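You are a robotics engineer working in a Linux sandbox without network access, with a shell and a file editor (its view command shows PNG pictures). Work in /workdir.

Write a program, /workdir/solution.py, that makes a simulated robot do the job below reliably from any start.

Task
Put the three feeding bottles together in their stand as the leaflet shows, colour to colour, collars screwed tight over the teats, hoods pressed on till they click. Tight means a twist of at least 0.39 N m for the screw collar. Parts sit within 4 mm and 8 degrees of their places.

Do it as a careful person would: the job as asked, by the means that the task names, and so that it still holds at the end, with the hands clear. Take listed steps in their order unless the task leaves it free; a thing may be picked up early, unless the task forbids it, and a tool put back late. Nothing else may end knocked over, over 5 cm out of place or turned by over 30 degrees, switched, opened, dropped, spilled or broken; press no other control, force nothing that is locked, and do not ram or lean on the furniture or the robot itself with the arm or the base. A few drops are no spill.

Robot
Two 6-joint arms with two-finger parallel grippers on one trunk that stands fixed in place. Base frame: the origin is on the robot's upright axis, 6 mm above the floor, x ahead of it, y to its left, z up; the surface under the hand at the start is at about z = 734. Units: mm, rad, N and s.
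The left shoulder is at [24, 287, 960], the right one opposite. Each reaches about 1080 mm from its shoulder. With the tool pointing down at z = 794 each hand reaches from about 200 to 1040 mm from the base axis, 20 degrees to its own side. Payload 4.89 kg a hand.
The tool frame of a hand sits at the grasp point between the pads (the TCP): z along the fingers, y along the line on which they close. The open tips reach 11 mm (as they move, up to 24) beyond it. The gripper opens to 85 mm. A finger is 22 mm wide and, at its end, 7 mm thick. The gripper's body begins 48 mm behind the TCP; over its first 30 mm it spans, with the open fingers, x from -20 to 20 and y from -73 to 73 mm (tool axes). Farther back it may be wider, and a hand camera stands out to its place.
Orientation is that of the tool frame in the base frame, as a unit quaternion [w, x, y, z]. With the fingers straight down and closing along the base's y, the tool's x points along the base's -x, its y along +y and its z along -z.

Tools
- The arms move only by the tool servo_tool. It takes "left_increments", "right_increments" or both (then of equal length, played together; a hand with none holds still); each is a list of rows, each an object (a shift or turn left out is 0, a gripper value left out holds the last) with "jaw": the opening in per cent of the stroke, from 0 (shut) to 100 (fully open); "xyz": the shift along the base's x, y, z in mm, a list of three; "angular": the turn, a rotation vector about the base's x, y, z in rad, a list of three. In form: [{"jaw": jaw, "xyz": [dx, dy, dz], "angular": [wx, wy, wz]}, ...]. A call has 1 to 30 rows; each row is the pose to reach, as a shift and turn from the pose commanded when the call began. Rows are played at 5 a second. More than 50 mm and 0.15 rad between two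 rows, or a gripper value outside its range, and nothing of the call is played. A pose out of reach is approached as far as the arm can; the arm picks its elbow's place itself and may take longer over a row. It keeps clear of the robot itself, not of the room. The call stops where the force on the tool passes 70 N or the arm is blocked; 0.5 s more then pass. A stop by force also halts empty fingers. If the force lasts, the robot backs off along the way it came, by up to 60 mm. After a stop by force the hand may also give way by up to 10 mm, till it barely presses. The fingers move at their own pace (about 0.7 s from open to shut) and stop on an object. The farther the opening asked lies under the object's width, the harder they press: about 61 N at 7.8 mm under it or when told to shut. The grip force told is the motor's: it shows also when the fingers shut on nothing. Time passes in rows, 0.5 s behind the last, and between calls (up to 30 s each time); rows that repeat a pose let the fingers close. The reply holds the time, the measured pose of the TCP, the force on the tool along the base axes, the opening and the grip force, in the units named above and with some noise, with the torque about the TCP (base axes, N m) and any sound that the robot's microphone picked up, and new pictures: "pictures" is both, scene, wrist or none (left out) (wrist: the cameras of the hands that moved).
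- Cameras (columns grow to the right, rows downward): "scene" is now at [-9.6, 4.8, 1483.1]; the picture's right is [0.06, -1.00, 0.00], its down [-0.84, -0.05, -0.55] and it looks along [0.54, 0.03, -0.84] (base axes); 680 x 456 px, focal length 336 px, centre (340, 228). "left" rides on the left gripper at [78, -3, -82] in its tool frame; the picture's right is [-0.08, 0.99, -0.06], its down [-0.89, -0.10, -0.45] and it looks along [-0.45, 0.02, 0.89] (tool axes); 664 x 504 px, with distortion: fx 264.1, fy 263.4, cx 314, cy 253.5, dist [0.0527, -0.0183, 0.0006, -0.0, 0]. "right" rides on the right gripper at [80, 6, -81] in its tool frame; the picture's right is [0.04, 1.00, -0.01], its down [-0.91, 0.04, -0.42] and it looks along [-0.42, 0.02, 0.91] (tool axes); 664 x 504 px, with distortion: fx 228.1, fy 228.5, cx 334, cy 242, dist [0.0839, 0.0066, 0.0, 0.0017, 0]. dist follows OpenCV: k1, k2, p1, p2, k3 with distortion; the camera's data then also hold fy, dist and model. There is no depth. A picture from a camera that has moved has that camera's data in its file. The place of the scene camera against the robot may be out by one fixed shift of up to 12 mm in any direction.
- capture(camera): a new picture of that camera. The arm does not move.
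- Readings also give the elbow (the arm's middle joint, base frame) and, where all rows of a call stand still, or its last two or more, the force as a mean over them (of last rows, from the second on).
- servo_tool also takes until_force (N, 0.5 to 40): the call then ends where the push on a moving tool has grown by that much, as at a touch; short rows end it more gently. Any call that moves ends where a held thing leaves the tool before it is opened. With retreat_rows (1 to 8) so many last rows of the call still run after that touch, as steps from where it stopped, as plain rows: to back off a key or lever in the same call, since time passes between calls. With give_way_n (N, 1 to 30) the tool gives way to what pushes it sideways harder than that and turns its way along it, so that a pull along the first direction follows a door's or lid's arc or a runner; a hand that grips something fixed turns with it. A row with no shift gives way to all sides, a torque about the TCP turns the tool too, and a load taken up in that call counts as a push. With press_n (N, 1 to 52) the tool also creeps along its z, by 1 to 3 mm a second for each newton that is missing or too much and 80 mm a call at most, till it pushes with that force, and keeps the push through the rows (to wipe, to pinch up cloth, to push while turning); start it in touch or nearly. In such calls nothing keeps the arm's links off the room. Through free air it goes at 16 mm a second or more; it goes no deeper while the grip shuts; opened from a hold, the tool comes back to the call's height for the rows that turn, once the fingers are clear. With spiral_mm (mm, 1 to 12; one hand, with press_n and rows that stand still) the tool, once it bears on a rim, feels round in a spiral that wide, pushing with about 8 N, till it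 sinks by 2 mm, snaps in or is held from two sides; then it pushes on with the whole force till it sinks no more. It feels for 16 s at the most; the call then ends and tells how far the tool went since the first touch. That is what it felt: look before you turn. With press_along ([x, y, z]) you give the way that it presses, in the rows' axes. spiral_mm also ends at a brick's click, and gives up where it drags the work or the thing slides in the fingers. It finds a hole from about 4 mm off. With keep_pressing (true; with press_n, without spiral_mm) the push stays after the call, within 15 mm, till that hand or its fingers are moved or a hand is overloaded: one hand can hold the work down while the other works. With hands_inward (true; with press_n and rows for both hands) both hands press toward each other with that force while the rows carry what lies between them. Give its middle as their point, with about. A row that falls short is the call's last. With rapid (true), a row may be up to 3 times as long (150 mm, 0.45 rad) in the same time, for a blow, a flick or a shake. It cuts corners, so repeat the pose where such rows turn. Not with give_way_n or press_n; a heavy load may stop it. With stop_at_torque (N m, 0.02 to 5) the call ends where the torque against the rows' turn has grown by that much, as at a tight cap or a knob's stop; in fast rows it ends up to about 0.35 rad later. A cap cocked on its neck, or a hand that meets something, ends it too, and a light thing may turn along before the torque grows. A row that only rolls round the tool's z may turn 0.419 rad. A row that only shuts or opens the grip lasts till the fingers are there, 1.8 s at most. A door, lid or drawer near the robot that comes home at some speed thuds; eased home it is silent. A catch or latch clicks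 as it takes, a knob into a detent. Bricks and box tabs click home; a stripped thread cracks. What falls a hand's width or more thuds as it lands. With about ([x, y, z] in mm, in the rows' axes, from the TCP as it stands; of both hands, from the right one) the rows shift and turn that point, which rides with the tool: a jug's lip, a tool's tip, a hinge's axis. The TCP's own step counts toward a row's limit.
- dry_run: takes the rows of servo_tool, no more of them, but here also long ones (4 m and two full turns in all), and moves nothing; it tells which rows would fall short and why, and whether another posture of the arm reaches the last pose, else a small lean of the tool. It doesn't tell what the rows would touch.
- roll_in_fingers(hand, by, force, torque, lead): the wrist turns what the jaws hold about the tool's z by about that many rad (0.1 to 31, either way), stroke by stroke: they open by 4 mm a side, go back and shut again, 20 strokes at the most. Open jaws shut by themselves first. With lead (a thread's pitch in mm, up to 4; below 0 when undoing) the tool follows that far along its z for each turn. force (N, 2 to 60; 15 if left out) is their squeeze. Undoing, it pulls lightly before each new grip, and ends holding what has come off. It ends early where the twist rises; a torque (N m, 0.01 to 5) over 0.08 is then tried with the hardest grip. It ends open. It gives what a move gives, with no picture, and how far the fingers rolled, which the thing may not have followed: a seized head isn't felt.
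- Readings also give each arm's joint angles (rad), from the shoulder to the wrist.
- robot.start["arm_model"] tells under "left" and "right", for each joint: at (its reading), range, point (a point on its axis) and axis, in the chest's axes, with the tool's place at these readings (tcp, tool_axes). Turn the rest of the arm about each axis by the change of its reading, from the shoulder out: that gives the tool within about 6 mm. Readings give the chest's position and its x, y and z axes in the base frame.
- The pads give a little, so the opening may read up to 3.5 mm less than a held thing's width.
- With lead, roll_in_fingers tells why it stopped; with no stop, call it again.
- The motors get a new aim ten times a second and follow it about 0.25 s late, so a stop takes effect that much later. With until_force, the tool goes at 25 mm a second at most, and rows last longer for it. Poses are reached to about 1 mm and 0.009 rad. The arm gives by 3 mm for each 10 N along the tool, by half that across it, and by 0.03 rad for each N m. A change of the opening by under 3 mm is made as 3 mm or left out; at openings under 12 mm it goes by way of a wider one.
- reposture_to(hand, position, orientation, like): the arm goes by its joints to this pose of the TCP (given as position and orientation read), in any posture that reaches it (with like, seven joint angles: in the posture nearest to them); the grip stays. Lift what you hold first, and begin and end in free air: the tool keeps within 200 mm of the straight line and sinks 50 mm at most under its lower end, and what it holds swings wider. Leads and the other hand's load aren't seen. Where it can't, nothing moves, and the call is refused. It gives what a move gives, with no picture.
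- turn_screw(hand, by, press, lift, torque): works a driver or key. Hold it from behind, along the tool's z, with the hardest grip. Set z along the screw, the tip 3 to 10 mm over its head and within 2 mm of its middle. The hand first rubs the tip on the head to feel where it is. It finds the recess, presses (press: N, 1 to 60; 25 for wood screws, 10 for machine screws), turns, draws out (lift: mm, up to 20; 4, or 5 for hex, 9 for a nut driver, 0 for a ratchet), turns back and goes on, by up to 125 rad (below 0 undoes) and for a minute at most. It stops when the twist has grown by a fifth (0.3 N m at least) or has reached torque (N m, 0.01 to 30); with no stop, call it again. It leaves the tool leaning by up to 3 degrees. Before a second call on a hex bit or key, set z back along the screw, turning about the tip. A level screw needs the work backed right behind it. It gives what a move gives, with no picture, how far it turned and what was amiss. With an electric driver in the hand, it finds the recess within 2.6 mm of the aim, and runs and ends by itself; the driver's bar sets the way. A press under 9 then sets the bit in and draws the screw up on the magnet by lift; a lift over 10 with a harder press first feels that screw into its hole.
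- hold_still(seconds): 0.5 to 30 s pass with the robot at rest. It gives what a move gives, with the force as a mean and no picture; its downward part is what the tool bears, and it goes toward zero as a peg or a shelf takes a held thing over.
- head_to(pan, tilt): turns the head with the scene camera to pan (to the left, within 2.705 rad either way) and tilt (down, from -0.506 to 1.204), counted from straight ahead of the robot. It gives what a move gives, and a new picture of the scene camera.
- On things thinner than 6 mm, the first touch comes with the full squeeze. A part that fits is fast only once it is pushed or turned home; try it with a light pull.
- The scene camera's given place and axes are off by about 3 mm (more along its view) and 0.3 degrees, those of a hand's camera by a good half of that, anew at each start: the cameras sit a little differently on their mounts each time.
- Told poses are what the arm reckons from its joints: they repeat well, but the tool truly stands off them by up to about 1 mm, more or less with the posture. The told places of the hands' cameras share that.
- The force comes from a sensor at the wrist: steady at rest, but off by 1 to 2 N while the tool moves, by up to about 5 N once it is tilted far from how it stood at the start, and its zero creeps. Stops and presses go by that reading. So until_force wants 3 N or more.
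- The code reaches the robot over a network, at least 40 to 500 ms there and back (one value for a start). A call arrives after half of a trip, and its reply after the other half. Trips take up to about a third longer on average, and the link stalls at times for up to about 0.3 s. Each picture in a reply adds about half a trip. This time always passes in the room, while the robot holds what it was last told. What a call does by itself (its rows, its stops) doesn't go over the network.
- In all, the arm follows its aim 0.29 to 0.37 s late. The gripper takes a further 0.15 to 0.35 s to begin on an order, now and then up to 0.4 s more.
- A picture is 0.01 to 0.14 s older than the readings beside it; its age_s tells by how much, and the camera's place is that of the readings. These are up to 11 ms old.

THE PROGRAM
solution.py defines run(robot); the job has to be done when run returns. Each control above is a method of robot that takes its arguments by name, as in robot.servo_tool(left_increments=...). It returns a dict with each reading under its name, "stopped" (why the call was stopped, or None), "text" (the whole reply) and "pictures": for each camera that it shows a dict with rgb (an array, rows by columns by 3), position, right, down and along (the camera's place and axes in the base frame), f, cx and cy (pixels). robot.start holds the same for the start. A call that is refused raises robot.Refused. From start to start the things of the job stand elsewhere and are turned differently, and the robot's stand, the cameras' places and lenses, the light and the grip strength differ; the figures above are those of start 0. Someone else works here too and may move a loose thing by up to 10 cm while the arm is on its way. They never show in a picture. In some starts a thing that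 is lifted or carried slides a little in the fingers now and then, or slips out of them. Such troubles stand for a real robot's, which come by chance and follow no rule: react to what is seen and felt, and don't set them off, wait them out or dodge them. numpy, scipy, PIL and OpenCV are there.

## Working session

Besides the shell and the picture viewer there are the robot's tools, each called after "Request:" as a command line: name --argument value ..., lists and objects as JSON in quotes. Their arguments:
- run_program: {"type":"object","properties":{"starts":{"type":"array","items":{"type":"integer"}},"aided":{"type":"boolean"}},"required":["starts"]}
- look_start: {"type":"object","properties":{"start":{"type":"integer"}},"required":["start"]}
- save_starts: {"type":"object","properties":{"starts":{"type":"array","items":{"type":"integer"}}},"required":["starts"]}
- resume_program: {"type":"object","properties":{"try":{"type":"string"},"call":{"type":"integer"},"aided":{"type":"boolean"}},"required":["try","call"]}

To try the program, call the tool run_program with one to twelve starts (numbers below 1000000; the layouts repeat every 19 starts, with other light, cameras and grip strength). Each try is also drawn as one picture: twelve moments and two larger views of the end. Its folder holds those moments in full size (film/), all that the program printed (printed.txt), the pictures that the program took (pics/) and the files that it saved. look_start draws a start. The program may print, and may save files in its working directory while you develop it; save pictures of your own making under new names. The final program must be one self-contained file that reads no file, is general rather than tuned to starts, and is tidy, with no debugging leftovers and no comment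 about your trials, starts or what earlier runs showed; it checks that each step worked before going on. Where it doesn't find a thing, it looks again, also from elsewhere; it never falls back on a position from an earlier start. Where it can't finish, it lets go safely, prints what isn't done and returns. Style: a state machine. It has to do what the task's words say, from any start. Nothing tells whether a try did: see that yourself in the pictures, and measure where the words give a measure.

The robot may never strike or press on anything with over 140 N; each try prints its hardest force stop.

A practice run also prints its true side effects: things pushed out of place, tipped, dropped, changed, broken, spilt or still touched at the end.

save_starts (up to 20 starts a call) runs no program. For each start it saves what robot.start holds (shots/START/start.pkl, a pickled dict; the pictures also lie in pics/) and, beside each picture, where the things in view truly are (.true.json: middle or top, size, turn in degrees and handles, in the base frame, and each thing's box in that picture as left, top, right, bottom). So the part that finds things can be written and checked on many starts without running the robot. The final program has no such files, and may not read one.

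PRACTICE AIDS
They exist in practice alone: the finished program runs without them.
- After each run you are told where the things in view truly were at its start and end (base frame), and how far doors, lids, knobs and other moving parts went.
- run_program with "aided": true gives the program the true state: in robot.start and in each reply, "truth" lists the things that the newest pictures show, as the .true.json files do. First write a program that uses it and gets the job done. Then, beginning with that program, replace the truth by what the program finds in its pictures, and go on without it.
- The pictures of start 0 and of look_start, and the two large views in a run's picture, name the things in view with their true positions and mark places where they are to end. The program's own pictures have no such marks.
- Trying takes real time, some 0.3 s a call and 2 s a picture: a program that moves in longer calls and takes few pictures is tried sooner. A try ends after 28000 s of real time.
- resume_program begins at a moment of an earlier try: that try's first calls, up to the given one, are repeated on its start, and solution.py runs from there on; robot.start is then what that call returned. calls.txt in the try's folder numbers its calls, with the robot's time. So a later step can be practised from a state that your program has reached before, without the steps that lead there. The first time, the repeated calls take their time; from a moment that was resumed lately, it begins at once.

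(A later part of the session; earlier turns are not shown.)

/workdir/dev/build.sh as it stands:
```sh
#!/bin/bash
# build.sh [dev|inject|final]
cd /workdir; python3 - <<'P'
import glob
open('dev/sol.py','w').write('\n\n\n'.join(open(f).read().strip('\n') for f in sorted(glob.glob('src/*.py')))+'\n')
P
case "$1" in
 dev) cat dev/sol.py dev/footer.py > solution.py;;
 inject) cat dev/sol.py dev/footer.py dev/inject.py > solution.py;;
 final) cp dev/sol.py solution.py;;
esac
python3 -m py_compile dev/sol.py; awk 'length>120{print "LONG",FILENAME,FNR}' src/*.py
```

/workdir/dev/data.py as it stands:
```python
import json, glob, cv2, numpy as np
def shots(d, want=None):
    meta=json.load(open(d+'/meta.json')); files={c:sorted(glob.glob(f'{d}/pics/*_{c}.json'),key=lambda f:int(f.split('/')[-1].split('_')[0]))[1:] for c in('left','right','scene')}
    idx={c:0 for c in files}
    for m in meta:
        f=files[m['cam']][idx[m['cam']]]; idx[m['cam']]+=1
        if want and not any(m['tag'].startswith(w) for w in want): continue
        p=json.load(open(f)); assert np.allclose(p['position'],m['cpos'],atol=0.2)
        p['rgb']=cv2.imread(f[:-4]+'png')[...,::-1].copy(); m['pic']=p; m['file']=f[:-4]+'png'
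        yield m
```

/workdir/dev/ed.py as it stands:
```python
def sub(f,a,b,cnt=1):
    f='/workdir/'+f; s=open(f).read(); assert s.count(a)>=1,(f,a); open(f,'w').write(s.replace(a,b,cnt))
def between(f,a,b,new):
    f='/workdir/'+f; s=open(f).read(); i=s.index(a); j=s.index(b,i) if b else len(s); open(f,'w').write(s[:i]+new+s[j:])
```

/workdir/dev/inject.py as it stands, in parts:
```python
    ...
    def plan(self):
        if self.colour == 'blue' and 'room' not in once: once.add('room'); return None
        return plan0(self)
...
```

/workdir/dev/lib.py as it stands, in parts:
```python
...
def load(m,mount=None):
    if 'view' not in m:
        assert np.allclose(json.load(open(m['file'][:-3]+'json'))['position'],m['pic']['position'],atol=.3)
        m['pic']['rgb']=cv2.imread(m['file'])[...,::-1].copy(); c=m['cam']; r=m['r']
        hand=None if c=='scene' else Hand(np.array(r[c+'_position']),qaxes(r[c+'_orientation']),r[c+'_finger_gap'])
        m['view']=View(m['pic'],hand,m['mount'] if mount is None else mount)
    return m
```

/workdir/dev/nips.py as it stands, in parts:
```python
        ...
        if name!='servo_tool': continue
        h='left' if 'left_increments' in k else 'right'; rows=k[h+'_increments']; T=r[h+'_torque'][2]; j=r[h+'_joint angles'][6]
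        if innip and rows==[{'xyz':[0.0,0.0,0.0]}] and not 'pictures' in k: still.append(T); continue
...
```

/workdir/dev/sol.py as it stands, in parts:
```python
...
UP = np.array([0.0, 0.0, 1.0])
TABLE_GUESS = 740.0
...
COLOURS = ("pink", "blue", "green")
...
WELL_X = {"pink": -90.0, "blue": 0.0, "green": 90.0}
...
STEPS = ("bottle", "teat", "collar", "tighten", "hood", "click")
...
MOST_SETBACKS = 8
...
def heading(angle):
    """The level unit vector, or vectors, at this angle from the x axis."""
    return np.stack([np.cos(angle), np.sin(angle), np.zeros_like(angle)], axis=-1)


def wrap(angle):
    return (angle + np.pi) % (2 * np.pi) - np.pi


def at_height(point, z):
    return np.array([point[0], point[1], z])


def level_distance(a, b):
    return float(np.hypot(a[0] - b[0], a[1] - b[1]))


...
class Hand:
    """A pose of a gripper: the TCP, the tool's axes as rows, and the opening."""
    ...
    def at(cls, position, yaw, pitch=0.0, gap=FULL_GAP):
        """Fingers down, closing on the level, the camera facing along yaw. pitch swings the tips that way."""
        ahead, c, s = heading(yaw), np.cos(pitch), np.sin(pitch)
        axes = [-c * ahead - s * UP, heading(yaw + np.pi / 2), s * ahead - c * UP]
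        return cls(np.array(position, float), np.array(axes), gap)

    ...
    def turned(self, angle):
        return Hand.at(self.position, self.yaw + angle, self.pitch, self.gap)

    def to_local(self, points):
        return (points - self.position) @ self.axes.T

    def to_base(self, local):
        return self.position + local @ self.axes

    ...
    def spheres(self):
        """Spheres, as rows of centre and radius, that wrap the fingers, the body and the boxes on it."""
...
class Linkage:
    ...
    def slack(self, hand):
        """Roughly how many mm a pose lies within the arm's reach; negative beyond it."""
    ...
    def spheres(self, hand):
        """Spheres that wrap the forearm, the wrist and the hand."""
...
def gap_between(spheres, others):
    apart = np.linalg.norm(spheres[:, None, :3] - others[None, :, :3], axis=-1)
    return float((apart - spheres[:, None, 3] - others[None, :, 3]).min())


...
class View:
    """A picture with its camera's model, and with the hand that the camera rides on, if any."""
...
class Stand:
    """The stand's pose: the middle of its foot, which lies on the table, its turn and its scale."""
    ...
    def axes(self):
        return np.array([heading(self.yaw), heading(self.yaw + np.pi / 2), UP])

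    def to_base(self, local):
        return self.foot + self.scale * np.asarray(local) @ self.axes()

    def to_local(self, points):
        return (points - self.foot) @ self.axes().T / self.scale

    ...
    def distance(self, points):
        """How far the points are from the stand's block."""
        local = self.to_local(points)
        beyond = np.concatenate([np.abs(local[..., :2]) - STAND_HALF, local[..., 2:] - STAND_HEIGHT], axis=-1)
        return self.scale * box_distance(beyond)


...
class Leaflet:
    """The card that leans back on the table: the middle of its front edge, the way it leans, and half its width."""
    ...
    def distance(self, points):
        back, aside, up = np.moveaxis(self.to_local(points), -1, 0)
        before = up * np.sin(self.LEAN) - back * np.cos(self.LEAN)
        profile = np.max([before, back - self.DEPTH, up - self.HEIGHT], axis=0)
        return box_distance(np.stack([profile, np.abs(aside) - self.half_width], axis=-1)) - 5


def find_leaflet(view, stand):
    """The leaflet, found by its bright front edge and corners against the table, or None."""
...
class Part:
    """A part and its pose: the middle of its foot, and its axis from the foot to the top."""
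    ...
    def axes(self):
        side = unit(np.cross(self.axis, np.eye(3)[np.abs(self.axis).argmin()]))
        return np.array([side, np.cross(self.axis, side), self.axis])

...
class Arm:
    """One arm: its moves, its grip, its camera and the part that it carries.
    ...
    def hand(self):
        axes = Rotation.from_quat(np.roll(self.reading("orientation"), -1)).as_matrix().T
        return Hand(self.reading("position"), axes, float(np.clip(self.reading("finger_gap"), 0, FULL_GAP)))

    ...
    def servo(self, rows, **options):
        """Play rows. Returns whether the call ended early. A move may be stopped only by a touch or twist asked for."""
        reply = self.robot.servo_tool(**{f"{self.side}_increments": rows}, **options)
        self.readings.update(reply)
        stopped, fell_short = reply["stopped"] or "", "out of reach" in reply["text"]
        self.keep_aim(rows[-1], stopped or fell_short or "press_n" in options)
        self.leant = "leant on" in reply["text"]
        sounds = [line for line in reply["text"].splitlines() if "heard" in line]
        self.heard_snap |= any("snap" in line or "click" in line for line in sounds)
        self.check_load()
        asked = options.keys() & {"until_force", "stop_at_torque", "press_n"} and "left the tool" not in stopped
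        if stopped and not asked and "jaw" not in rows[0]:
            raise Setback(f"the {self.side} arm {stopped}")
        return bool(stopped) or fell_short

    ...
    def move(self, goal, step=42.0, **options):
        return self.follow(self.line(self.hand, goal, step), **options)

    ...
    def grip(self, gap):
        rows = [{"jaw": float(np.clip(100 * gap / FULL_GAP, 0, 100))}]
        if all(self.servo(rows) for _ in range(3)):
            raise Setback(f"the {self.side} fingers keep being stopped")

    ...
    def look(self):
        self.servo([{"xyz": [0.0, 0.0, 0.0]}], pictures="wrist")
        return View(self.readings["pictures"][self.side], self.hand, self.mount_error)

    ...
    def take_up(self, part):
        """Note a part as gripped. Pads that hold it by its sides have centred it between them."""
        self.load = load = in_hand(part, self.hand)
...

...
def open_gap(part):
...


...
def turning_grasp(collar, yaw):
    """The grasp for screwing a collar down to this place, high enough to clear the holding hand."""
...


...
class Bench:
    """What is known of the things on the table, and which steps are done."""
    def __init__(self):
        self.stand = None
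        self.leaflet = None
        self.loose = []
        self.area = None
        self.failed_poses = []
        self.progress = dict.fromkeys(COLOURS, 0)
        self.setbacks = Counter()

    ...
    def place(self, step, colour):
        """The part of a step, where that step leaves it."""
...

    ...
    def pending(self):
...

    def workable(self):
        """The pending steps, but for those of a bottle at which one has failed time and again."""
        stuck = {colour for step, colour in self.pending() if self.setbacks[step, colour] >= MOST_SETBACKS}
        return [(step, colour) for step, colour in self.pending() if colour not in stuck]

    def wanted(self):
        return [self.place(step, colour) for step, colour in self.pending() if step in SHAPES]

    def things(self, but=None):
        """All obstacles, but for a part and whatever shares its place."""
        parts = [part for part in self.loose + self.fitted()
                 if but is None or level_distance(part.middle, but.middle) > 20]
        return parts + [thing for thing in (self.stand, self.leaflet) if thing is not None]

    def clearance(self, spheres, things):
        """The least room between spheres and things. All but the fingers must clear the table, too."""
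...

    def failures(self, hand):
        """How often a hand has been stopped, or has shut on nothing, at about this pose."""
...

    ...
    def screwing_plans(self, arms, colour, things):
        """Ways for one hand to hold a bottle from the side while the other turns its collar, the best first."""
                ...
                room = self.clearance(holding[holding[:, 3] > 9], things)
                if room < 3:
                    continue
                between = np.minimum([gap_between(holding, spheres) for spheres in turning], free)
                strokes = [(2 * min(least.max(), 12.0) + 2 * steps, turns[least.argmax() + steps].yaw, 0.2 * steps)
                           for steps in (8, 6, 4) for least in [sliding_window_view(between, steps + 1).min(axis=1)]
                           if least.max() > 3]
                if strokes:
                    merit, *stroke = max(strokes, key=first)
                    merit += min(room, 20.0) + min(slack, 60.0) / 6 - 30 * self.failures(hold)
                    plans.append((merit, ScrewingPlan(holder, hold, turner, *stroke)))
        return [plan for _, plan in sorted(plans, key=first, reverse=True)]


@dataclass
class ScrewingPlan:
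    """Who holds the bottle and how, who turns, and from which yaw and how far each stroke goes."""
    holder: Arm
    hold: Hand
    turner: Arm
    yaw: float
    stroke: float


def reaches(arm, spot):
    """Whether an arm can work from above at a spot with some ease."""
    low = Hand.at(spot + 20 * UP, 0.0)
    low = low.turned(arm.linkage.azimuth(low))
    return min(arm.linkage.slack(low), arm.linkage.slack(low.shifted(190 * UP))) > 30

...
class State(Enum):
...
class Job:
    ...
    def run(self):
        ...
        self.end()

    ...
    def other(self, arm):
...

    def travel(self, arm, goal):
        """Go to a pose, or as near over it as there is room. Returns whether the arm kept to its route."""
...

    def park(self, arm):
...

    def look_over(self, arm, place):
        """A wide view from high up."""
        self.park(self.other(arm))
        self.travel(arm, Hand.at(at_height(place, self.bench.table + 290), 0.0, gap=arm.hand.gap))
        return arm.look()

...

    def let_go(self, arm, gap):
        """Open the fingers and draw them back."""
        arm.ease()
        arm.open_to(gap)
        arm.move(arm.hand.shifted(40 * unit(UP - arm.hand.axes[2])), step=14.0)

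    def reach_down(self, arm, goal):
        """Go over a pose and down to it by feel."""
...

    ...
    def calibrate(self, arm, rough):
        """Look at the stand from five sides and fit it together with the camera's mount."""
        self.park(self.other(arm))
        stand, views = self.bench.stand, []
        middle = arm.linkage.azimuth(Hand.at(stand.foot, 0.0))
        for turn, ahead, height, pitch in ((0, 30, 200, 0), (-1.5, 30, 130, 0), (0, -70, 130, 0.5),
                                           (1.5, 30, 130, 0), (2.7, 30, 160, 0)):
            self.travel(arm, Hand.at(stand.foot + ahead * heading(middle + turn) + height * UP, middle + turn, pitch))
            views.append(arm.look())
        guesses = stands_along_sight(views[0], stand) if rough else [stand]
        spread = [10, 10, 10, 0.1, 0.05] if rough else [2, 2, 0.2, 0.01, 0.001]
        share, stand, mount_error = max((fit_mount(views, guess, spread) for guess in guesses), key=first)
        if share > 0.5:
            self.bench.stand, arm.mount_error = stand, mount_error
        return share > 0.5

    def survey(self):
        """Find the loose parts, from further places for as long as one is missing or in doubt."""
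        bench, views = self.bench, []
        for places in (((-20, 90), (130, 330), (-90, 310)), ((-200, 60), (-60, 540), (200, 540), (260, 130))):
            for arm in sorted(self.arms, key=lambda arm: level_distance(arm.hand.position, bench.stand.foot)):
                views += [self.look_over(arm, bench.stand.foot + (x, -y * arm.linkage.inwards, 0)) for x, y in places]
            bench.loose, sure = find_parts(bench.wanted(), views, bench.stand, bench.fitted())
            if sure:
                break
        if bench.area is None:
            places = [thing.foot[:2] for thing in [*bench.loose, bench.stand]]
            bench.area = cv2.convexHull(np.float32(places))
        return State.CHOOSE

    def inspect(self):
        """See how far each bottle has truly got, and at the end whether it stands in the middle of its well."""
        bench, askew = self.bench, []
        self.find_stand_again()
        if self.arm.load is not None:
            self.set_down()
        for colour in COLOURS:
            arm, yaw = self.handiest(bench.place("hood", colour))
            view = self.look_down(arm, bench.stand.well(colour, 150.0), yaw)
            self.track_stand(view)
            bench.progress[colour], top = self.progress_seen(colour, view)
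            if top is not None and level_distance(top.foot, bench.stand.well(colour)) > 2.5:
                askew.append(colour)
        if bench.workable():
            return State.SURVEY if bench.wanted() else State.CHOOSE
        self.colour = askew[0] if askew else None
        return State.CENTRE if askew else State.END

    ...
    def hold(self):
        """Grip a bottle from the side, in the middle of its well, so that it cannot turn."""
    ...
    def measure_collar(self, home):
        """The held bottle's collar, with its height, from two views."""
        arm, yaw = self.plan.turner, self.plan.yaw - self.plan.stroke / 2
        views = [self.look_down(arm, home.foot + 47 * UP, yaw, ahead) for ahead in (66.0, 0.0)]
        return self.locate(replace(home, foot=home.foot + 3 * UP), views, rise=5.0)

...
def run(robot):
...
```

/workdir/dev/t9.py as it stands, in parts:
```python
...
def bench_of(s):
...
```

```bash
cd /workdir/dev && cat t9.py | head -30; cat > t43.py <<'P'
from lib import *
from t9 import bench_of
np.set_printoptions(precision=0)
im=np.full((1000,1400,3),255,np.uint8); out=[]
for s in range(19):
    b,_=bench_of(s); st=pickle.load(open(f'/workdir/shots/{s}/start.pkl','rb'))
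    lf=find_leaflet(View(st['pictures']['scene']),b.stand)
    if lf is None: print(s,None); continue
    C=lf.to_local(np.array([p.foot for p in b.loose])); S=lf.to_local(b.stand.foot)
    print(s,lf.foot,'%.0f'%np.degrees(lf.yaw),lf.half_width,'back',C[:,0].min().round(),C[:,0].max().round(),'aside',C[:,1].min().round(),C[:,1].max().round(),'stand',S,'%.0f'%np.degrees(wrap(b.stand.yaw-lf.yaw)),'gap to stand %.0f'%min(b.stand.distance(p.foot)-p.radius for p in b.loose))
    for p,c in zip(b.loose,C): cv2.circle(im,(int(700-c[1]),int(100-c[0])),5,dict(bottle=(255,0,0),teat=(0,160,255),collar=(0,0,255),hood=(0,160,0))[p.kind],-1)
    cv2.circle(im,(int(700-S[1]),int(100-S[0])),9,(0,0,0),2); out.append(lf)
cv2.imwrite('/workdir/pics/lay.png',im[:700])
P
python3 t43.py
```

```text
from lib import *
def bench_of(s):
    d=pickle.load(open(f'../shots/{s}/start.pkl','rb')); T=json.load(open(f'../shots/{s}/pics/000_scene.true.json'))['things']; th=T[0]
    b=Bench(); sc=th['size'][0]/280; b.stand=Stand(np.array([*th['centre'][:2],th['foot_top_z'][0]]),np.radians(th['yaw']),sc)
    b.leaflet=find_leaflet(View(d['pictures']['scene']),b.stand)
    b.loose=[Part(KIND[t['name']],'pink',sc,at_height(t['centre'],b.table)) for t in T if t['name'] in KIND]
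    return b,[Arm(None,h,d) for h in('left','right')]
if __name__=='__main__':
  for s in range(19):
    b,arms=bench_of(s); t=time.time()
    b.loose0=[p.foot[:2] for p in b.loose]; g=[max(b.best_grasp(a,p)[0] for a in arms) for p in b.loose]
    b.loose=[p for p in b.loose if p.kind=='hood']; b.progress=dict.fromkeys(COLOURS,3); o=[]
    for c in COLOURS:
        th=b.things(but=b.place('collar',c)); P=b.screwing_plans(arms,c,th)
        if not P: o.append('NONE'); continue
        p=P[0]; sp=p.holder.linkage.spheres(p.hold)
        o.append(f"{len(P)}:{p.holder.side[0]} rel{np.degrees(wrap(p.hold.yaw-p.holder.linkage.azimuth(p.hold))):.0f} p{np.degrees(p.hold.pitch):.0f} room{b.clearance(sp[sp[:,3]>9],th):.0f} sl{p.holder.linkage.slack(p.hold):.0f} btw{min(gap_between(sp,p.turner.linkage.spheres(turning_grasp(b.place('tighten',c),p.yaw-k))) for k in(0,p.stroke/2,p.stroke)):.0f} st{p.stroke:.1f}")
    print(s,'grasp',np.round(min(g)),b.loose0[np.argmin(g)],' | '.join(o),round(time.time()-t,1))
0 [752.  60. 734.] -15 220.0 back -411.0 -96.0 aside -493.0 299.0 stand [-198. -103.    0.] -173 gap to stand 39
1 [712. 110. 746.] 6 230.0 back -407.0 21.0 aside -426.0 376.0 stand [-266.   10.    0.] 71 gap to stand 46
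2 [ 992. -148.  736.] -3 220.0 back -455.0 -145.0 aside -419.0 394.0 stand [-230.  -12.    0.] -77 gap to stand 34
3 [ 756. -164.  744.] -15 220.0 back -406.0 -125.0 aside -448.0 455.0 stand [-198.  -10.    0.] -28 gap to stand 47
4 [ 803. -199.  737.] -3 240.0 back -422.0 -86.0 aside -331.0 515.0 stand [-149.   52.    0.] -106 gap to stand 15
5 [834. -18. 734.] -15 230.0 back -400.0 -87.0 aside -432.0 323.0 stand [-238.   92.    0.] 87 gap to stand 16
6 [ 705. -118.  734.] -6 220.0 back -349.0 -14.0 aside -449.0 357.0 stand [-234.  -85.    0.] -104 gap to stand 17
7 [706.  51. 743.] 3 220.0 back -427.0 -100.0 aside -396.0 411.0 stand [-258.   44.    0.] -79 gap to stand 25
8 [ 826. -114.  744.] -9 220.0 back -434.0 -137.0 aside -467.0 383.0 stand [-181.   56.    0.] -75 gap to stand 87
9 [912. -59. 745.] 24 230.0 back -453.0 -54.0 aside -247.0 530.0 stand [-228.  187.    0.] -101 gap to stand 36
10 [699.  38. 735.] 9 220.0 back -387.0 11.0 aside -400.0 353.0 stand [-236.  -60.    0.] -85 gap to stand 18
11 [818.   4. 743.] -3 210.0 back -419.0 -59.0 aside -459.0 345.0 stand [-307.  -22.    0.] 4 gap to stand 21
12 [765. -36. 739.] -6 210.0 back -389.0 -88.0 aside -374.0 371.0 stand [-271.  -28.    0.] 83 gap to stand 42
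13 [817.  97. 733.] 0 210.0 back -427.0 -71.0 aside -517.0 358.0 stand [-254.  -96.    0.] -80 gap to stand 18
14 [746.  50. 745.] -12 200.0 back -403.0 62.0 aside -534.0 304.0 stand [-263. -185.    0.] 86 gap to stand 42
15 [709.  61. 734.] 9 230.0 back -336.0 -73.0 aside -487.0 383.0 stand [-331.   -8.    0.] 77 gap to stand 72
16 [683.  75. 738.] 18 220.0 back -387.0 21.0 aside -269.0 423.0 stand [-217.  115.    0.] 164 gap to stand 33
17 [798. -19. 742.] 6 220.0 back -379.0 -81.0 aside -472.0 387.0 stand [-341. -121.    0.] -107 gap to stand 63
18 [736.   5. 730.] -6 210.0 back -386.0 -50.0 aside -459.0 330.0 stand [-287.  -97.    0.] -81 gap to stand 23
```

View /workdir/pics/lay.png

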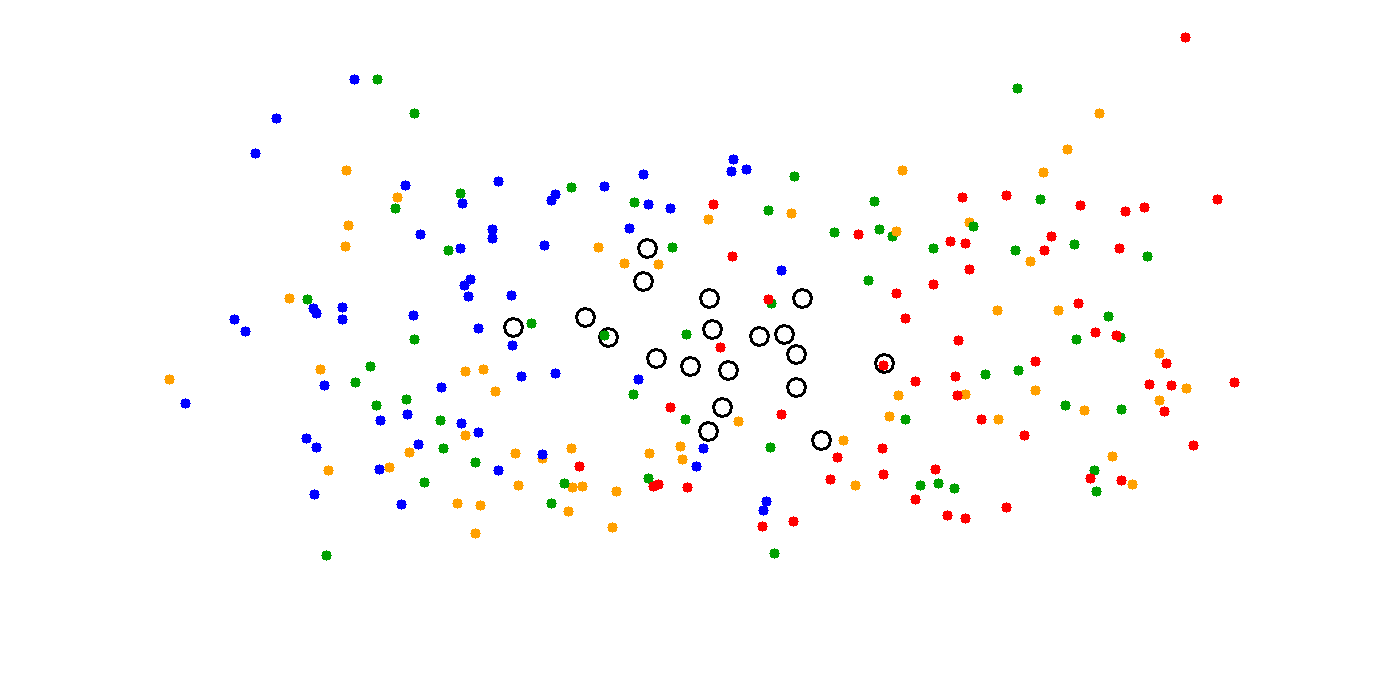

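```bash
cd /workdir/dev && cat > mock.py <<'P'
"""Planner-only run of the whole Job on random layouts: perfect perception, kinematic robot."""
from lib import *
import io,contextlib
from multiprocessing import Pool
START=pickle.load(open('/workdir/shots/0/start.pkl','rb')); START['pictures']={}
def layout(seed):
    rng=np.random.default_rng(seed); sc=rng.uniform(.925,1.07); z=rng.uniform(730,747)
    L=np.array([rng.choice([rng.uniform(680,840),rng.uniform(680,1000)]),rng.uniform(-150,130),z]); a=rng.uniform(-.12,.12)
    T=lambda x,y:L+x*heading(a)+y*heading(a+np.pi/2)
    lf=Leaflet(T(0,rng.uniform(-60,60)),a+np.radians(rng.uniform(-18,20)),220.)
    while True:
        st=Stand(T(rng.uniform(-345,-150),rng.uniform(-160,120)),a+rng.choice([np.pi/2+rng.uniform(-.33,.33),rng.uniform(0,np.pi)])+np.pi*rng.integers(2),sc)
        c=st.to_base(np.array([[x*140,y*46,0] for x in(-1,1) for y in (-1,1)]))
        if lf.to_local(c)[:,0].max()<-45 and ((c-L)@heading(a)).min()>-470: break
    P=[]
    for kind,yr in (('bottle',(-50,410)),('teat',(-450,410)),('collar',(-460,60)),('hood',(-450,410))):
        for col in COLOURS:
            while True:
                p=Part(kind,'amber' if kind=='teat' else col,sc,T(rng.uniform(-435,-50),rng.uniform(*yr)))
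                if st.distance(p.foot)-p.radius>14 and lf.distance(p.foot)>60 and all(level_distance(p.foot,q.foot)-p.radius-q.radius>14 for q in P) and np.hypot(p.foot[0]-24,abs(p.foot[1])-287)<900: P.append(p); break
    return st,lf,P
class Fake:
    class Refused(Exception): pass
    def __init__(s): s.start=START; s.job=None; s.n=0; s.notes=[]; s.r=dict(START); s.target=None
    def dry_run(s,**k): return {'text':''}
    def hold_still(s,**k): return {}
    def servo_tool(s,**k):
        s.n+=1; h='left' if 'left_increments' in k else 'right'; arm=s.job.arms[h=='right']; H=arm.hand; b=s.job.bench; gap=H.gap; prev=H
        things=b.things(but=s.job.target()) if b.stand else []; o=s.job.other(arm); os_=o.spheres(o.hand)
        for row in k[h+'_increments']:
            if 'jaw' in row: gap=row['jaw']*.85
            p=Hand(H.position+row.get('xyz',0.),H.axes@Rotation.from_rotvec(row.get('angular',np.zeros(3))).as_matrix().T,gap)
            if np.linalg.norm(p.position-prev.position)>50 or Rotation.from_matrix(p.axes.T@prev.axes).magnitude()>.15: s.notes.append(('ROW',s.job.now)); raise s.Refused('row')
            prev=p; sl=arm.linkage.slack(p)
            if sl<-5: s.notes.append(('slack',s.job.now,round(sl/5)*5))
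            if 'jaw' not in row:
                c=b.clearance(arm.linkage.spheres(p),things); g=gap_between(arm.linkage.spheres(p),os_)
                if c<-1.5: s.notes.append(('room',s.job.now,round(c/2)*2))
                if g<-1: s.notes.append(('arms',s.job.now,round(g/2)*2))
        q=np.roll(Rotation.from_matrix(p.axes.T).as_quat(),1)
        return {h+'_position':p.position,h+'_orientation':q,h+'_finger_gap':gap,'stopped':None,'text':''}
Arm.look=lambda s:None
Arm.grips=lambda s,p:True
sol.closest_pose=lambda r,v,s:replace(r)
sol.seen_in_hand=lambda l,v:l
sol.has_slid=lambda l,v:False
class MJ(Job):
    now=''
    def attempt(s,a): s.now=a.__name__; s.count[s.now]+=1; return super().attempt(a)
    def target(s):
        if s.now=='pick': return s.part
        if s.now=='set_down': return s.bench.loose[-1] if s.arm.load is None else None
        if s.now in('seat','hold','tighten','click','centre'): return s.bench.place('collar',s.colour)
    def find_stand(s):
        s.bench.stand,s.bench.leaflet,s.bench.loose=s.world
        for arm in s.arms: arm.move(replace(arm.hand,position=at_height(arm.hand.position,TABLE_GUESS+330))); s.park(arm)
        sol.stands_along_sight=lambda v,st:[st]; sol.fit_mount=lambda v,g,sp:(1,g,np.zeros(6))
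        for arm in s.arms: s.calibrate(arm,False)
        sol.find_parts=lambda *a:(s.bench.loose,True)
        return State.SURVEY
    def track_stand(s,v): pass
    def find_stand_again(s): pass
    def progress_seen(s,c,v): return s.bench.progress[c],None
    @staticmethod
    def locate(p,v,rise=0.): return replace(p,foot=p.foot-3*UP) if rise else p
    def close_on(s,arm,p): arm.grip(22 if p.kind=='teat' else 41*p.scale if p.kind=='bottle' else 2*p.radius); arm.take_up(p)
    def lower_in(s,arm,goal): arm.move(goal); arm.heard_snap=False; return True
    @staticmethod
    def clamp(arm,p): arm.grip(2*p.radius)
    def screw(s,arm,collar):
        st=turning_grasp(collar,s.plan.yaw); s.reach_down(arm,st.turned(-s.plan.stroke/2)); arm.move(st); arm.move(st.turned(-s.plan.stroke)); return 1.
def one(seed):
    r=Fake(); j=MJ(r); r.job=j; j.world=layout(seed); j.count=Counter(); st=j.world[0]; t=time.time()
    with contextlib.redirect_stdout(io.StringIO()) as f: j.run()
    L=f.getvalue().strip().split('\n'); N={}
    for n in r.notes: N[n[:2]]=min(N.get(n[:2],0),n[2] if len(n)>2 else 0)
    if len(L)>1 or N or L[-1]!='Done.': print(seed,np.round(st.foot[:2]),round(np.degrees(st.yaw))%180,'%.2f'%st.scale,'picks',j.count['pick'],dict(Counter(L[:-1])),L[-1][:60],N,flush=True)
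    return L[-1]=='Done.',j.count['pick']
if __name__=='__main__':
    S=range(int(sys.argv[1]),int(sys.argv[2])) if len(sys.argv)==3 else [int(x) for x in sys.argv[1].split(',')]
    R=Pool(2).map(one,S,1); print('done',sum(r[0] for r in R),'of',len(R),'picks',sorted(Counter(r[1] for r in R).items()))
P
time OMP_NUM_THREADS=1 timeout 570 python3 mock.py 0 30
```

```text
1 [360.  -7.] 96 1.00 picks 12 {'click: the pink hood did not click': 8, 'click: the blue hood did not click': 6} Not done: click (pink), click (blue), click (green) {}
0 [487. -10.] 105 1.02 picks 12 {'click: the pink hood did not click': 8, 'click: the blue hood did not click': 6} Not done: click (pink), click (blue), click (green) {}
2 [594.  68.] 74 0.96 picks 12 {'click: the pink hood did not click': 8, 'click: the blue hood did not click': 6} Not done: click (pink), click (blue), click (green) {}
3 [485. -78.] 90 0.94 picks 12 {'click: the pink hood did not click': 8, 'click: the blue hood did not click': 6} Not done: click (pink), click (blue), click (green) {}
4 [591.  30.] 82 1.06 picks 12 {'click: the pink hood did not click': 8, 'click: the blue hood did not click': 6} Not done: click (pink), click (blue), click (green) {}
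5 [622. -17.] 79 1.04 picks 12 {'click: the pink hood did not click': 8, 'click: the blue hood did not click': 6} Not done: click (pink), click (blue), click (green) {}
6 [ 424. -132.] 4 1.00 picks 12 {'click: the pink hood did not click': 8, 'click: the blue hood did not click': 6} Not done: click (pink), click (blue), click (green) {}
7 [543.  50.] 75 1.02 picks 12 {'click: the pink hood did not click': 8, 'click: the blue hood did not click': 6} Not done: click (pink), click (blue), click (green) {}
8 [ 679. -129.] 32 0.97 picks 12 {'click: the pink hood did not click': 8, 'click: the blue hood did not click': 6} Not done: click (pink), click (blue), click (green) {}
9 [672.  60.] 6 1.05 picks 12 {'click: the pink hood did not click': 8, 'click: the blue hood did not click': 6} Not done: click (pink), click (blue), click (green) {}
10 [566. -48.] 106 1.06 picks 12 {'click: the pink hood did not click': 8, 'click: the blue hood did not click': 6} Not done: click (pink), click (blue), click (green) {}
11 [548.  77.] 85 0.94 picks 12 {'click: the pink hood did not click': 8, 'click: the blue hood did not click': 6} Not done: click (pink), click (blue), click (green) {}
12 [ 566. -252.] 94 0.96 picks 13 {'click: the pink hood did not click': 8, 'click: the blue hood did not click': 6} Not done: click (pink), click (blue), click (green) {}
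13 [659.  31.] 103 1.05 picks 13 {'click: the pink hood did not click': 8, 'click: the blue hood did not click': 6} Not done: click (pink), click (blue), click (green) {}
14 [556.  38.] 120 1.05 picks 12 {'click: the pink hood did not click': 8, 'click: the blue hood did not click': 6} Not done: click (pink), click (blue), click (green) {}
15 [578. -58.] 103 1.03 picks 12 {'click: the pink hood did not click': 8, 'click: the blue hood did not click': 6} Not done: click (pink), click (blue), click (green) {}
16 [396. -63.] 88 1.01 picks 12 {'click: the pink hood did not click': 8, 'click: the blue hood did not click': 6} Not done: click (pink), click (blue), click (green) {}
17 [ 426. -125.] 93 1.05 picks 12 {'click: the pink hood did not click': 8, 'click: the blue hood did not click': 6} Not done: click (pink), click (blue), click (green) {}
18 [388. -75.] 165 0.98 picks 12 {'click: the pink hood did not click': 8, 'click: the blue hood did not click': 6} Not done: click (pink), click (blue), click (green) {}
19 [551. 140.] 91 0.99 picks 12 {'click: the pink hood did not click': 8, 'click: the blue hood did not click': 6} Not done: click (pink), click (blue), click (green) {}
20 [445. -86.] 76 0.97 picks 12 {'click: the pink hood did not click': 8, 'click: the blue hood did not click': 6} Not done: click (pink), click (blue), click (green) {}
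21 [578.  24.] 178 1.04 picks 12 {'click: the pink hood did not click': 8, 'click: the blue hood did not click': 6} Not done: click (pink), click (blue), click (green) {}
22 [457. 117.] 78 0.98 picks 12 {'click: the pink hood did not click': 8, 'click: the blue hood did not click': 6} Not done: click (pink), click (blue), click (green) {}
23 [445.  63.] 7 1.03 picks 12 {'click: the pink hood did not click': 8, 'click: the blue hood did not click': 6} Not done: click (pink), click (blue), click (green) {}
24 [584.   1.] 78 0.97 picks 12 {'click: the pink hood did not click': 8, 'click: the blue hood did not click': 6} Not done: click (pink), click (blue), click (green) {}
25 [409. -77.] 113 0.95 picks 12 {'click: the pink hood did not click': 8, 'click: the blue hood did not click': 6} Not done: click (pink), click (blue), click (green) {}
26 [598. -25.] 175 1.00 picks 12 {'click: the pink hood did not click': 8, 'click: the blue hood did not click': 6} Not done: click (pink), click (blue), click (green) {}
27 [408.  45.] 42 1.03 picks 12 {'click: the pink hood did not click': 8, 'click: the blue hood did not click': 6} Not done: click (pink), click (blue), click (green) {}
28 [ 618. -143.] 107 1.05 picks 12 {'click: the pink hood did not click': 8, 'click: the blue hood did not click': 6} Not done: click (pink), click (blue), click (green) {}
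29 [468. -76.] 93 0.93 picks 12 {'click: the pink hood did not click': 8, 'click: the blue hood did not click': 6} Not done: click (pink), click (blue), click (green) {}
done 0 of 30 picks [(12, 28), (13, 2)]
real	3m54.015s
user	7m42.843s
sys	0m0.075s
```

```bash
cd /workdir/dev && sed -i "s/'stopped':None,'text':''}/'stopped':None,'text':'heard: snap' if 'press_n' in k else ''}/" mock.py && OMP_NUM_THREADS=1 python3 mock.py 30 330 > /tmp/mock1.txt 2>&1; cat /tmp/mock1.txt
```

```text
Still running in the background as job /tmp/bash_jobs.1000/9b0e50dbf298 (pid 10035).
```

```bash
sleep 560; cat /tmp/mock1.txt
```

```text
38 [ 555. -281.] 137 1.00 picks 11 {'make_room: there is no room to hold the green bottle': 8} Not done: tighten (green), hood (green), click (green) {}
43 [420.   5.] 54 1.02 picks 12 {} Done. {('arms', 'tighten'): -16}
44 [775. 215.] 82 0.94 picks 13 {'make_room: there is no room to hold the pink bottle': 8} Not done: tighten (pink), hood (pink), click (pink) {}
59 [ 411. -178.] 69 1.01 picks 12 {} Done. {('arms', 'tighten'): -6}
73 [ 804. -296.] 80 1.00 picks 11 {'make_room: there is no room to hold the pink bottle': 8} Not done: tighten (pink), hood (pink), click (pink) {}
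89 [378.  60.] 164 1.01 picks 13 {} Done. {('arms', 'tighten'): -52}
90 [ 475. -254.] 94 0.98 picks 12 {} Done. {('arms', 'tighten'): -2}
97 [795. 186.] 71 1.02 picks 11 {'make_room: there is no room to hold the pink bottle': 8} Not done: tighten (pink), hood (pink), click (pink) {}
99 [770. 121.] 53 1.00 picks 11 {'make_room: there is no room to hold the green bottle': 8} Not done: tighten (green), hood (green), click (green) {}
100 [379. 110.] 117 1.05 picks 12 {} Done. {('arms', 'tighten'): -16}
118 [ 581. -286.] 125 1.06 picks 11 {'make_room: there is no room to hold the pink bottle': 8} Not done: tighten (pink), hood (pink), click (pink) {}
144 [ 426. -271.] 97 1.04 picks 11 {'make_room: there is no room to hold the green bottle': 8} Not done: tighten (green), hood (green), click (green) {('arms', 'tighten'): -10}
153 [614. 238.] 78 1.06 picks 11 {'make_room: there is no room to hold the pink bottle': 8} Not done: tighten (pink), hood (pink), click (pink) {}
165 [826. -85.] 118 0.99 picks 13 {'make_room: there is no room to hold the pink bottle': 8} Not done: tighten (pink), hood (pink), click (pink) {}
183 [544. 136.] 173 1.06 picks 12 {} Done. {('arms', 'tighten'): -6}
182 [ 623. -208.] 140 0.95 picks 11 {'make_room: there is no room to hold the green bottle': 8} Not done: tighten (green), hood (green), click (green) {}
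186 [651. 210.] 47 1.00 picks 11 {'make_room: there is no room to hold the pink bottle': 8} Not done: tighten (pink), hood (pink), click (pink) {}
200 [464. -57.] 8 1.02 picks 12 {} Done. {('arms', 'tighten'): -8}
217 [449. 195.] 100 1.05 picks 12 {} Done. {('arms', 'tighten'): -46}
226 [ 727. -162.] 132 1.02 picks 11 {'make_room: there is no room to hold the green bottle': 8} Not done: tighten (green), hood (green), click (green) {}
243 [ 766. -202.] 105 0.99 picks 12 {'make_room: there is no room to hold the pink bottle': 8} Not done: tighten (pink), hood (pink), click (pink) {}
264 [ 513. -262.] 115 0.98 picks 12 {'make_room: there is no room to hold the pink bottle': 8} Not done: tighten (pink), hood (pink), click (pink) {}
269 [714. 212.] 72 0.97 picks 13 {'make_room: there is no room to hold the pink bottle': 8} Not done: tighten (pink), hood (pink), click (pink) {}
286 [457. 110.] 135 0.99 picks 12 {} Done. {('arms', 'tighten'): -42}
293 [495. 227.] 36 1.03 picks 12 {} Done. {('arms', 'tighten'): -26}
295 [ 738. -215.] 102 0.95 picks 11 {'make_room: there is no room to hold the green bottle': 8} Not done: tighten (green), hood (green), click (green) {}
302 [ 713. -217.] 110 1.04 picks 11 {'make_room: there is no room to hold the green bottle': 8} Not done: tighten (green), hood (green), click (green) {}
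done 283 of 300 picks [(11, 12), (12, 270), (13, 17), (14, 1)]
```

```bash
cd /workdir/dev && cat > t44.py <<'P'
from mock import *
from t9 import bench_of
_,arms=bench_of(0)
def row(b):
    o=[]
    b.loose=[]
    for c in COLOURS:
        b.progress=dict.fromkeys(COLOURS,3); P=b.screwing_plans(arms,c,b.things(but=b.place('collar',c)))
        b.progress=dict.fromkeys(COLOURS,0); Q=b.screwing_plans(arms,c,b.things()) if len(P)<12 else []
        o.append('%d(sl %d)/%d'%(len(P),max([p.holder.linkage.slack(p.hold) for p in P],default=0),len(Q)))
    return o
def real(s): b=bench_of(s)[0]; return s,np.round(b.stand.foot[:2]),row(b)
def fake(s):
    b=Bench(); b.stand,b.leaflet,_=layout(s); return s,np.round(b.stand.foot[:2]),row(b)
if __name__=='__main__':
    for r in Pool(2).map(real,range(19))+Pool(2).map(fake,[38,44,73,97,99,118,144,153,165,182,186,226,243,264,269,295,302]): print(*r)
P
OMP_NUM_THREADS=1 python3 t44.py
cat > t45.py <<'P'
from mock import *
import traceback
f=Fake.servo_tool
def g(s,**k):
    n=len(s.notes); r=f(s,**k)
    if len(s.notes)>n:
        p=s.job.plan; print([x.name for x in traceback.extract_stack()[4:-1]],[x[2] for x in s.notes[n:]],p.holder.side,p.hold.position.round(),np.degrees([p.hold.yaw,p.hold.pitch,p.yaw]).round(),file=sys.stderr)
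    return r
Fake.servo_tool=g
for s in (89,217,286,293,43): one(s)
P
OMP_NUM_THREADS=1 python3 t45.py
```

```text
0 [534.  12.] ['56(sl 134)/0', '12(sl 110)/0', '106(sl 192)/0']
1 [446.  92.] ['127(sl 189)/0', '18(sl 162)/0', '91(sl 242)/0']
2 [ 762. -148.] ['82(sl 250)/0', '5(sl 85)/46', '7(sl 31)/37']
3 [ 562. -122.] ['118(sl 232)/0', '14(sl 161)/0', '53(sl 162)/0']
4 [ 657. -139.] ['76(sl 290)/0', '8(sl 209)/119', '111(sl 200)/0']
5 [628. 132.] ['129(sl 288)/0', '8(sl 216)/157', '93(sl 202)/0']
6 [ 463. -178.] ['94(sl 234)/0', '13(sl 236)/0', '57(sl 281)/0']
7 [446.  81.] ['83(sl 261)/0', '20(sl 204)/0', '122(sl 183)/0']
8 [656. -30.] ['108(sl 271)/0', '9(sl 195)/128', '80(sl 262)/0']
9 [628.  19.] ['117(sl 226)/0', '10(sl 210)/146', '92(sl 266)/0']
10 [475. -58.] ['117(sl 190)/0', '12(sl 170)/0', '98(sl 205)/0']
11 [510.  -2.] ['76(sl 174)/0', '10(sl 95)/137', '87(sl 141)/0']
12 [493. -36.] ['119(sl 209)/0', '19(sl 159)/0', '118(sl 191)/0']
13 [563.   1.] ['120(sl 202)/0', '16(sl 182)/0', '102(sl 222)/0']
14 [450. -76.] ['87(sl 266)/0', '19(sl 212)/0', '125(sl 185)/0']
15 [383.   1.] ['95(sl 250)/0', '19(sl 200)/0', '103(sl 246)/0']
16 [441. 117.] ['64(sl 139)/0', '13(sl 119)/0', '58(sl 124)/0']
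17 [ 472. -175.] ['127(sl 239)/0', '15(sl 204)/0', '69(sl 265)/0']
18 [440. -61.] ['138(sl 200)/0', '24(sl 159)/0', '108(sl 239)/0']
38 [ 555. -281.] ['105(sl 159)/0', '13(sl 96)/0', '0(sl 0)/38']
44 [775. 215.] ['0(sl 0)/15', '5(sl 49)/40', '81(sl 268)/0']
73 [ 804. -296.] ['0(sl 0)/1', '5(sl 13)/29', '45(sl 100)/0']
97 [795. 186.] ['0(sl 0)/14', '5(sl 34)/46', '102(sl 299)/0']
99 [770. 121.] ['119(sl 323)/0', '6(sl 238)/119', '0(sl 0)/30']
118 [ 581. -286.] ['0(sl 0)/23', '5(sl 106)/135', '120(sl 171)/0']
144 [ 426. -271.] ['108(sl 230)/0', '4(sl 253)/92', '0(sl 0)/29']
153 [614. 238.] ['0(sl 0)/31', '11(sl 169)/152', '120(sl 257)/0']
165 [826. -85.] ['0(sl 0)/29', '4(sl 38)/49', '108(sl 252)/0']
182 [ 623. -208.] ['110(sl 239)/0', '9(sl 139)/121', '0(sl 0)/34']
186 [651. 210.] ['0(sl 0)/38', '5(sl 170)/120', '120(sl 258)/0']
226 [ 727. -162.] ['124(sl 287)/0', '5(sl 199)/121', '0(sl 0)/31']
243 [ 766. -202.] ['0(sl 0)/24', '5(sl 55)/45', '100(sl 302)/0']
264 [ 513. -262.] ['0(sl 0)/27', '5(sl 50)/131', '104(sl 166)/0']
269 [714. 212.] ['0(sl 0)/29', '4(sl 37)/50', '106(sl 275)/0']
295 [ 738. -215.] ['93(sl 289)/0', '4(sl 60)/46', '0(sl 0)/23']
302 [ 713. -217.] ['109(sl 271)/0', '4(sl 30)/52', '0(sl 0)/21']
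89 [378.  60.] 164 1.01 picks 13 {} Done. {('arms', 'tighten'): -52}
217 [449. 195.] 100 1.05 picks 12 {} Done. {('arms', 'tighten'): -46}
286 [457. 110.] 135 0.99 picks 12 {} Done. {('arms', 'tighten'): -42}
293 [495. 227.] 36 1.03 picks 12 {} Done. {('arms', 'tighten'): -26}
43 [420.   5.] 54 1.02 picks 12 {} Done. {('arms', 'tighten'): -16}['attempt', 'tighten', 'measure_collar', 'look_down', 'travel', 'follow', 'servo'] [-20, -52] left [281.  80. 803.] [  -6.   56. -148.]
['attempt', 'tighten', 'measure_collar', 'look_down', 'travel', 'follow', 'servo'] [-52, -42, -32, -20, -10, -6] left [281.  80. 803.] [  -6.   56. -148.]
['attempt', 'tighten', 'screw', 'reach_down', 'travel', 'follow', 'servo'] [-2, -2, -2, -2, -2, -2] left [281.  80. 803.] [  -6.   56. -148.]
['attempt', 'tighten', 'screw', 'reach_down', 'feel_to', 'move', 'follow', 'servo'] [-2, -2, -2, -2, -2, -2, -2, -2, -2, -2, -2, -4, -4] left [281.  80. 803.] [  -6.   56. -148.]
['attempt', 'tighten', 'screw', 'reach_down', 'feel_to', 'move', 'follow', 'servo'] [-6, -6, -6, -6, -6, -6, -6, -6, -6, -4, -4, -4, -2] left [281.  80. 803.] [  -6.   56. -148.]
['attempt', 'tighten', 'measure_collar', 'look_down', 'travel', 'follow', 'servo'] [-6, -2, -10, -10, -18, -24, -24, -34, -52] left [281.  80. 803.] [  -6.   56. -148.]
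['attempt', 'tighten', 'measure_collar', 'look_down', 'travel', 'follow', 'servo'] [-52, -42, -32, -20, -10, -6] left [281.  80. 803.] [  -6.   56. -148.]
['attempt', 'tighten', 'screw', 'reach_down', 'feel_to', 'move', 'follow', 'servo'] [-2, -4, -6, -8, -10, -12, -12, -14, -14, -14, -12, -12, -12, -10, -8, -6, -4, -2, -4, -2, -2, -2] left [445. 195. 808.] [10. 62. 58.]
['attempt', 'tighten', 'screw', 'reach_down', 'feel_to', 'move', 'follow', 'servo'] [-2, -4, -4, -6, -6, -8, -8, -8, -8, -8, -8, -6, -6, -4, -4, -2] left [445. 195. 808.] [10. 62. 58.]
['attempt', 'tighten', 'measure_collar', 'look_down', 'travel', 'follow', 'servo'] [-4, -14, -24, -34, -46, -16, -8, -4, -6] left [445. 195. 808.] [10. 62. 58.]
['attempt', 'tighten', 'measure_collar', 'look_down', 'travel', 'follow', 'servo'] [-10] left [389. 175. 802.] [15. 56. 61.]
['attempt', 'tighten', 'screw', 'reach_down', 'travel', 'follow', 'servo'] [-10, -10, -10, -10, -10, -10, -10, -10, -10] left [389. 175. 802.] [15. 56. 61.]
['attempt', 'tighten', 'screw', 'reach_down', 'feel_to', 'move', 'follow', 'servo'] [-12, -12, -12, -12, -12, -12, -10, -10, -8, -6, -4, -4, -4, -4, -4, -2, -2, -2, -2, -4, -4, -6] left [389. 175. 802.] [15. 56. 61.]
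['attempt', 'tighten', 'screw', 'reach_down', 'feel_to', 'move', 'follow', 'servo'] [-6, -6, -6, -6, -6, -6, -4, -4, -2] left [389. 175. 802.] [15. 56. 61.]
['attempt', 'tighten', 'measure_collar', 'look_down', 'travel', 'follow', 'servo'] [-4, -14, -22, -30, -36, -42, -36, -28, -18, -12] left [389. 175. 802.] [15. 56. 61.]
['attempt', 'tighten', 'measure_collar', 'look_down', 'travel', 'follow', 'servo'] [-10] left [389. 175. 802.] [15. 56. 61.]
['attempt', 'tighten', 'park', 'travel', 'follow', 'servo'] [-10] left [389. 175. 802.] [15. 56. 61.]
['attempt', 'tighten', 'measure_collar', 'look_down', 'travel', 'follow', 'servo'] [-8, -14, -20, -26, -14, -8] left [410. 175. 805.] [16. 56. 48.]
['attempt', 'tighten', 'measure_collar', 'look_down', 'travel', 'follow', 'servo'] [-16] right [362. -76. 791.] [  24.   56. -125.]
['attempt', 'tighten', 'measure_collar', 'look_down', 'travel', 'follow', 'servo'] [-16, -12, -6] right [362. -76. 791.] [  24.   56. -125.]
['attempt', 'tighten', 'measure_collar', 'look_down', 'travel', 'follow', 'servo'] [-4, -4, -8, -12, -16] right [362. -76. 791.] [  24.   56. -125.]
['attempt', 'tighten', 'measure_collar', 'look_down', 'travel', 'follow', 'servo'] [-16, -12, -6] right [362. -76. 791.] [  24.   56. -125.]
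```

```bash
cd /workdir/dev && cp sol.py sol030.py && python3 - <<'P'
from ed import *
sub('src/50_bench.py','''        self.failed_poses = []
''','''        self.failed_poses = []
        self.hard_to_hold = []
''')
between('src/50_bench.py','    def workable(self):','    def wanted(self)','''    def workable(self):
        """The pending steps, but for those of a bottle at which one has failed time and again.

        A bottle that could not be held beside the others is screwed together before they go in.
        """
        stuck = {colour for step, colour in self.pending() if self.setbacks[step, colour] >= MOST_SETBACKS}
        early = [colour for colour in self.hard_to_hold if ("tighten", colour) in self.pending()]
        colours = [colour for colour in early if colour not in stuck][:1] or set(COLOURS) - stuck
        return [(step, colour) for step, colour in self.pending() if colour in colours]

''')
sub('src/50_bench.py','''        return parts + [thing for thing in (self.stand, self.leaflet) if thing is not None]
''','''        return parts + self.furniture()

    def furniture(self):
        return [thing for thing in (self.stand, self.leaflet) if thing is not None]
''')
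sub('src/50_bench.py','''                    merit, *stroke = max(strokes, key=first)
                    merit += min(room, 20.0) + min(slack, 60.0) / 6 - 30 * self.failures(hold)
                    plans.append((merit, ScrewingPlan(holder, hold, turner, *stroke)))
        return [plan for _, plan in sorted(plans, key=first, reverse=True)]
''','''                    merit, *stroke = max(strokes, key=first)
                    plan = ScrewingPlan(holder, hold, turner, *stroke)
                    overhead = min(gap_between(holding, turner.linkage.spheres(hand)) for hand in plan.lookouts(collar))
                    merit += min(room, 20.0) + min(overhead, 22.0) + min(slack, 60.0) / 6 - 30 * self.failures(hold)
                    plans.append((merit, plan))
        return [plan for _, plan in sorted(plans, key=first, reverse=True)]

    def can_hold_beside_others(self, arms, colour):
        others = [self.place(step, other) for step in STEPS[:3] for other in COLOURS if other != colour]
        return len(self.screwing_plans(arms, colour, others + self.furniture())) > 2
''')
sub('src/50_bench.py','''    stroke: float

''','''    stroke: float

    def lookouts(self, collar):
        """The two poses from which the turning hand sees how high the collar sits."""
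        yaw = self.yaw - self.stroke / 2
        return [Hand.at(collar.foot + ahead * heading(yaw) + 107 * UP, yaw, gap=open_gap(collar)) for ahead in (66, 0)]

''')
sub('src/60_job.py','''        arm, yaw = self.plan.turner, self.plan.yaw - self.plan.stroke / 2
        views = [self.look_down(arm, home.foot + 47 * UP, yaw, ahead) for ahead in (66.0, 0.0)]
''','''        views = [self.look_from(self.plan.turner, pose) for pose in self.plan.lookouts(home)]
''')
between('src/60_job.py','    def look_over(self','    def let_go(self','''    def look_from(self, arm, pose):
        self.travel(arm, pose)
        return arm.look()

    def look_over(self, arm, place):
        """A wide view from high up."""
        self.park(self.other(arm))
        return self.look_from(arm, Hand.at(at_height(place, self.bench.table + 290), 0.0, gap=arm.hand.gap))

    def look_down(self, arm, point, yaw, ahead=58.0):
        """A close view of a point, with the fingers so far ahead of it."""
        return self.look_from(arm, Hand.at(point + ahead * heading(yaw) + 60 * UP, yaw, gap=arm.hand.gap))

''')
sub('src/60_job.py','''            self.travel(arm, Hand.at(stand.foot + ahead * heading(middle + turn) + height * UP, middle + turn, pitch))
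            views.append(arm.look())
''','''            place = stand.foot + ahead * heading(middle + turn) + height * UP
            views.append(self.look_from(arm, Hand.at(place, middle + turn, pitch)))
''')
sub('src/60_job.py','''            bench.area = cv2.convexHull(np.float32(places))
''','''            bench.area = cv2.convexHull(np.float32(places))
            ends_first = sorted(COLOURS, key=lambda colour: -abs(WELL_X[colour]))
            bench.hard_to_hold = [colour for colour in ends_first if not bench.can_hold_beside_others(self.arms, colour)]
''')
P
sed -i 's/can_hold_beside_others/can_hold_in_row/' ../src/*.py; sed -i 's/    def can_hold_in_row(self, arms, colour):/&\n        """Whether there are some ways to hold a bottle once the others stand beside it."""/' ../src/50_bench.py
bash build.sh dev; OMP_NUM_THREADS=1 python3 mock.py 38,43,44,59,73,89,90,97,99,100,118,144,153,165,182,183,186,200,217,226,243,264,269,286,293,295,302
```

```text
144 [ 426. -271.] 97 1.04 picks 12 {} Done. {('arms', 'tighten'): -12}
183 [544. 136.] 173 1.06 picks 12 {} Done. {('arms', 'tighten'): -6}
293 [495. 227.] 36 1.03 picks 12 {} Done. {('arms', 'tighten'): -26}
done 27 of 27 picks [(12, 20), (13, 3), (14, 4)]
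```

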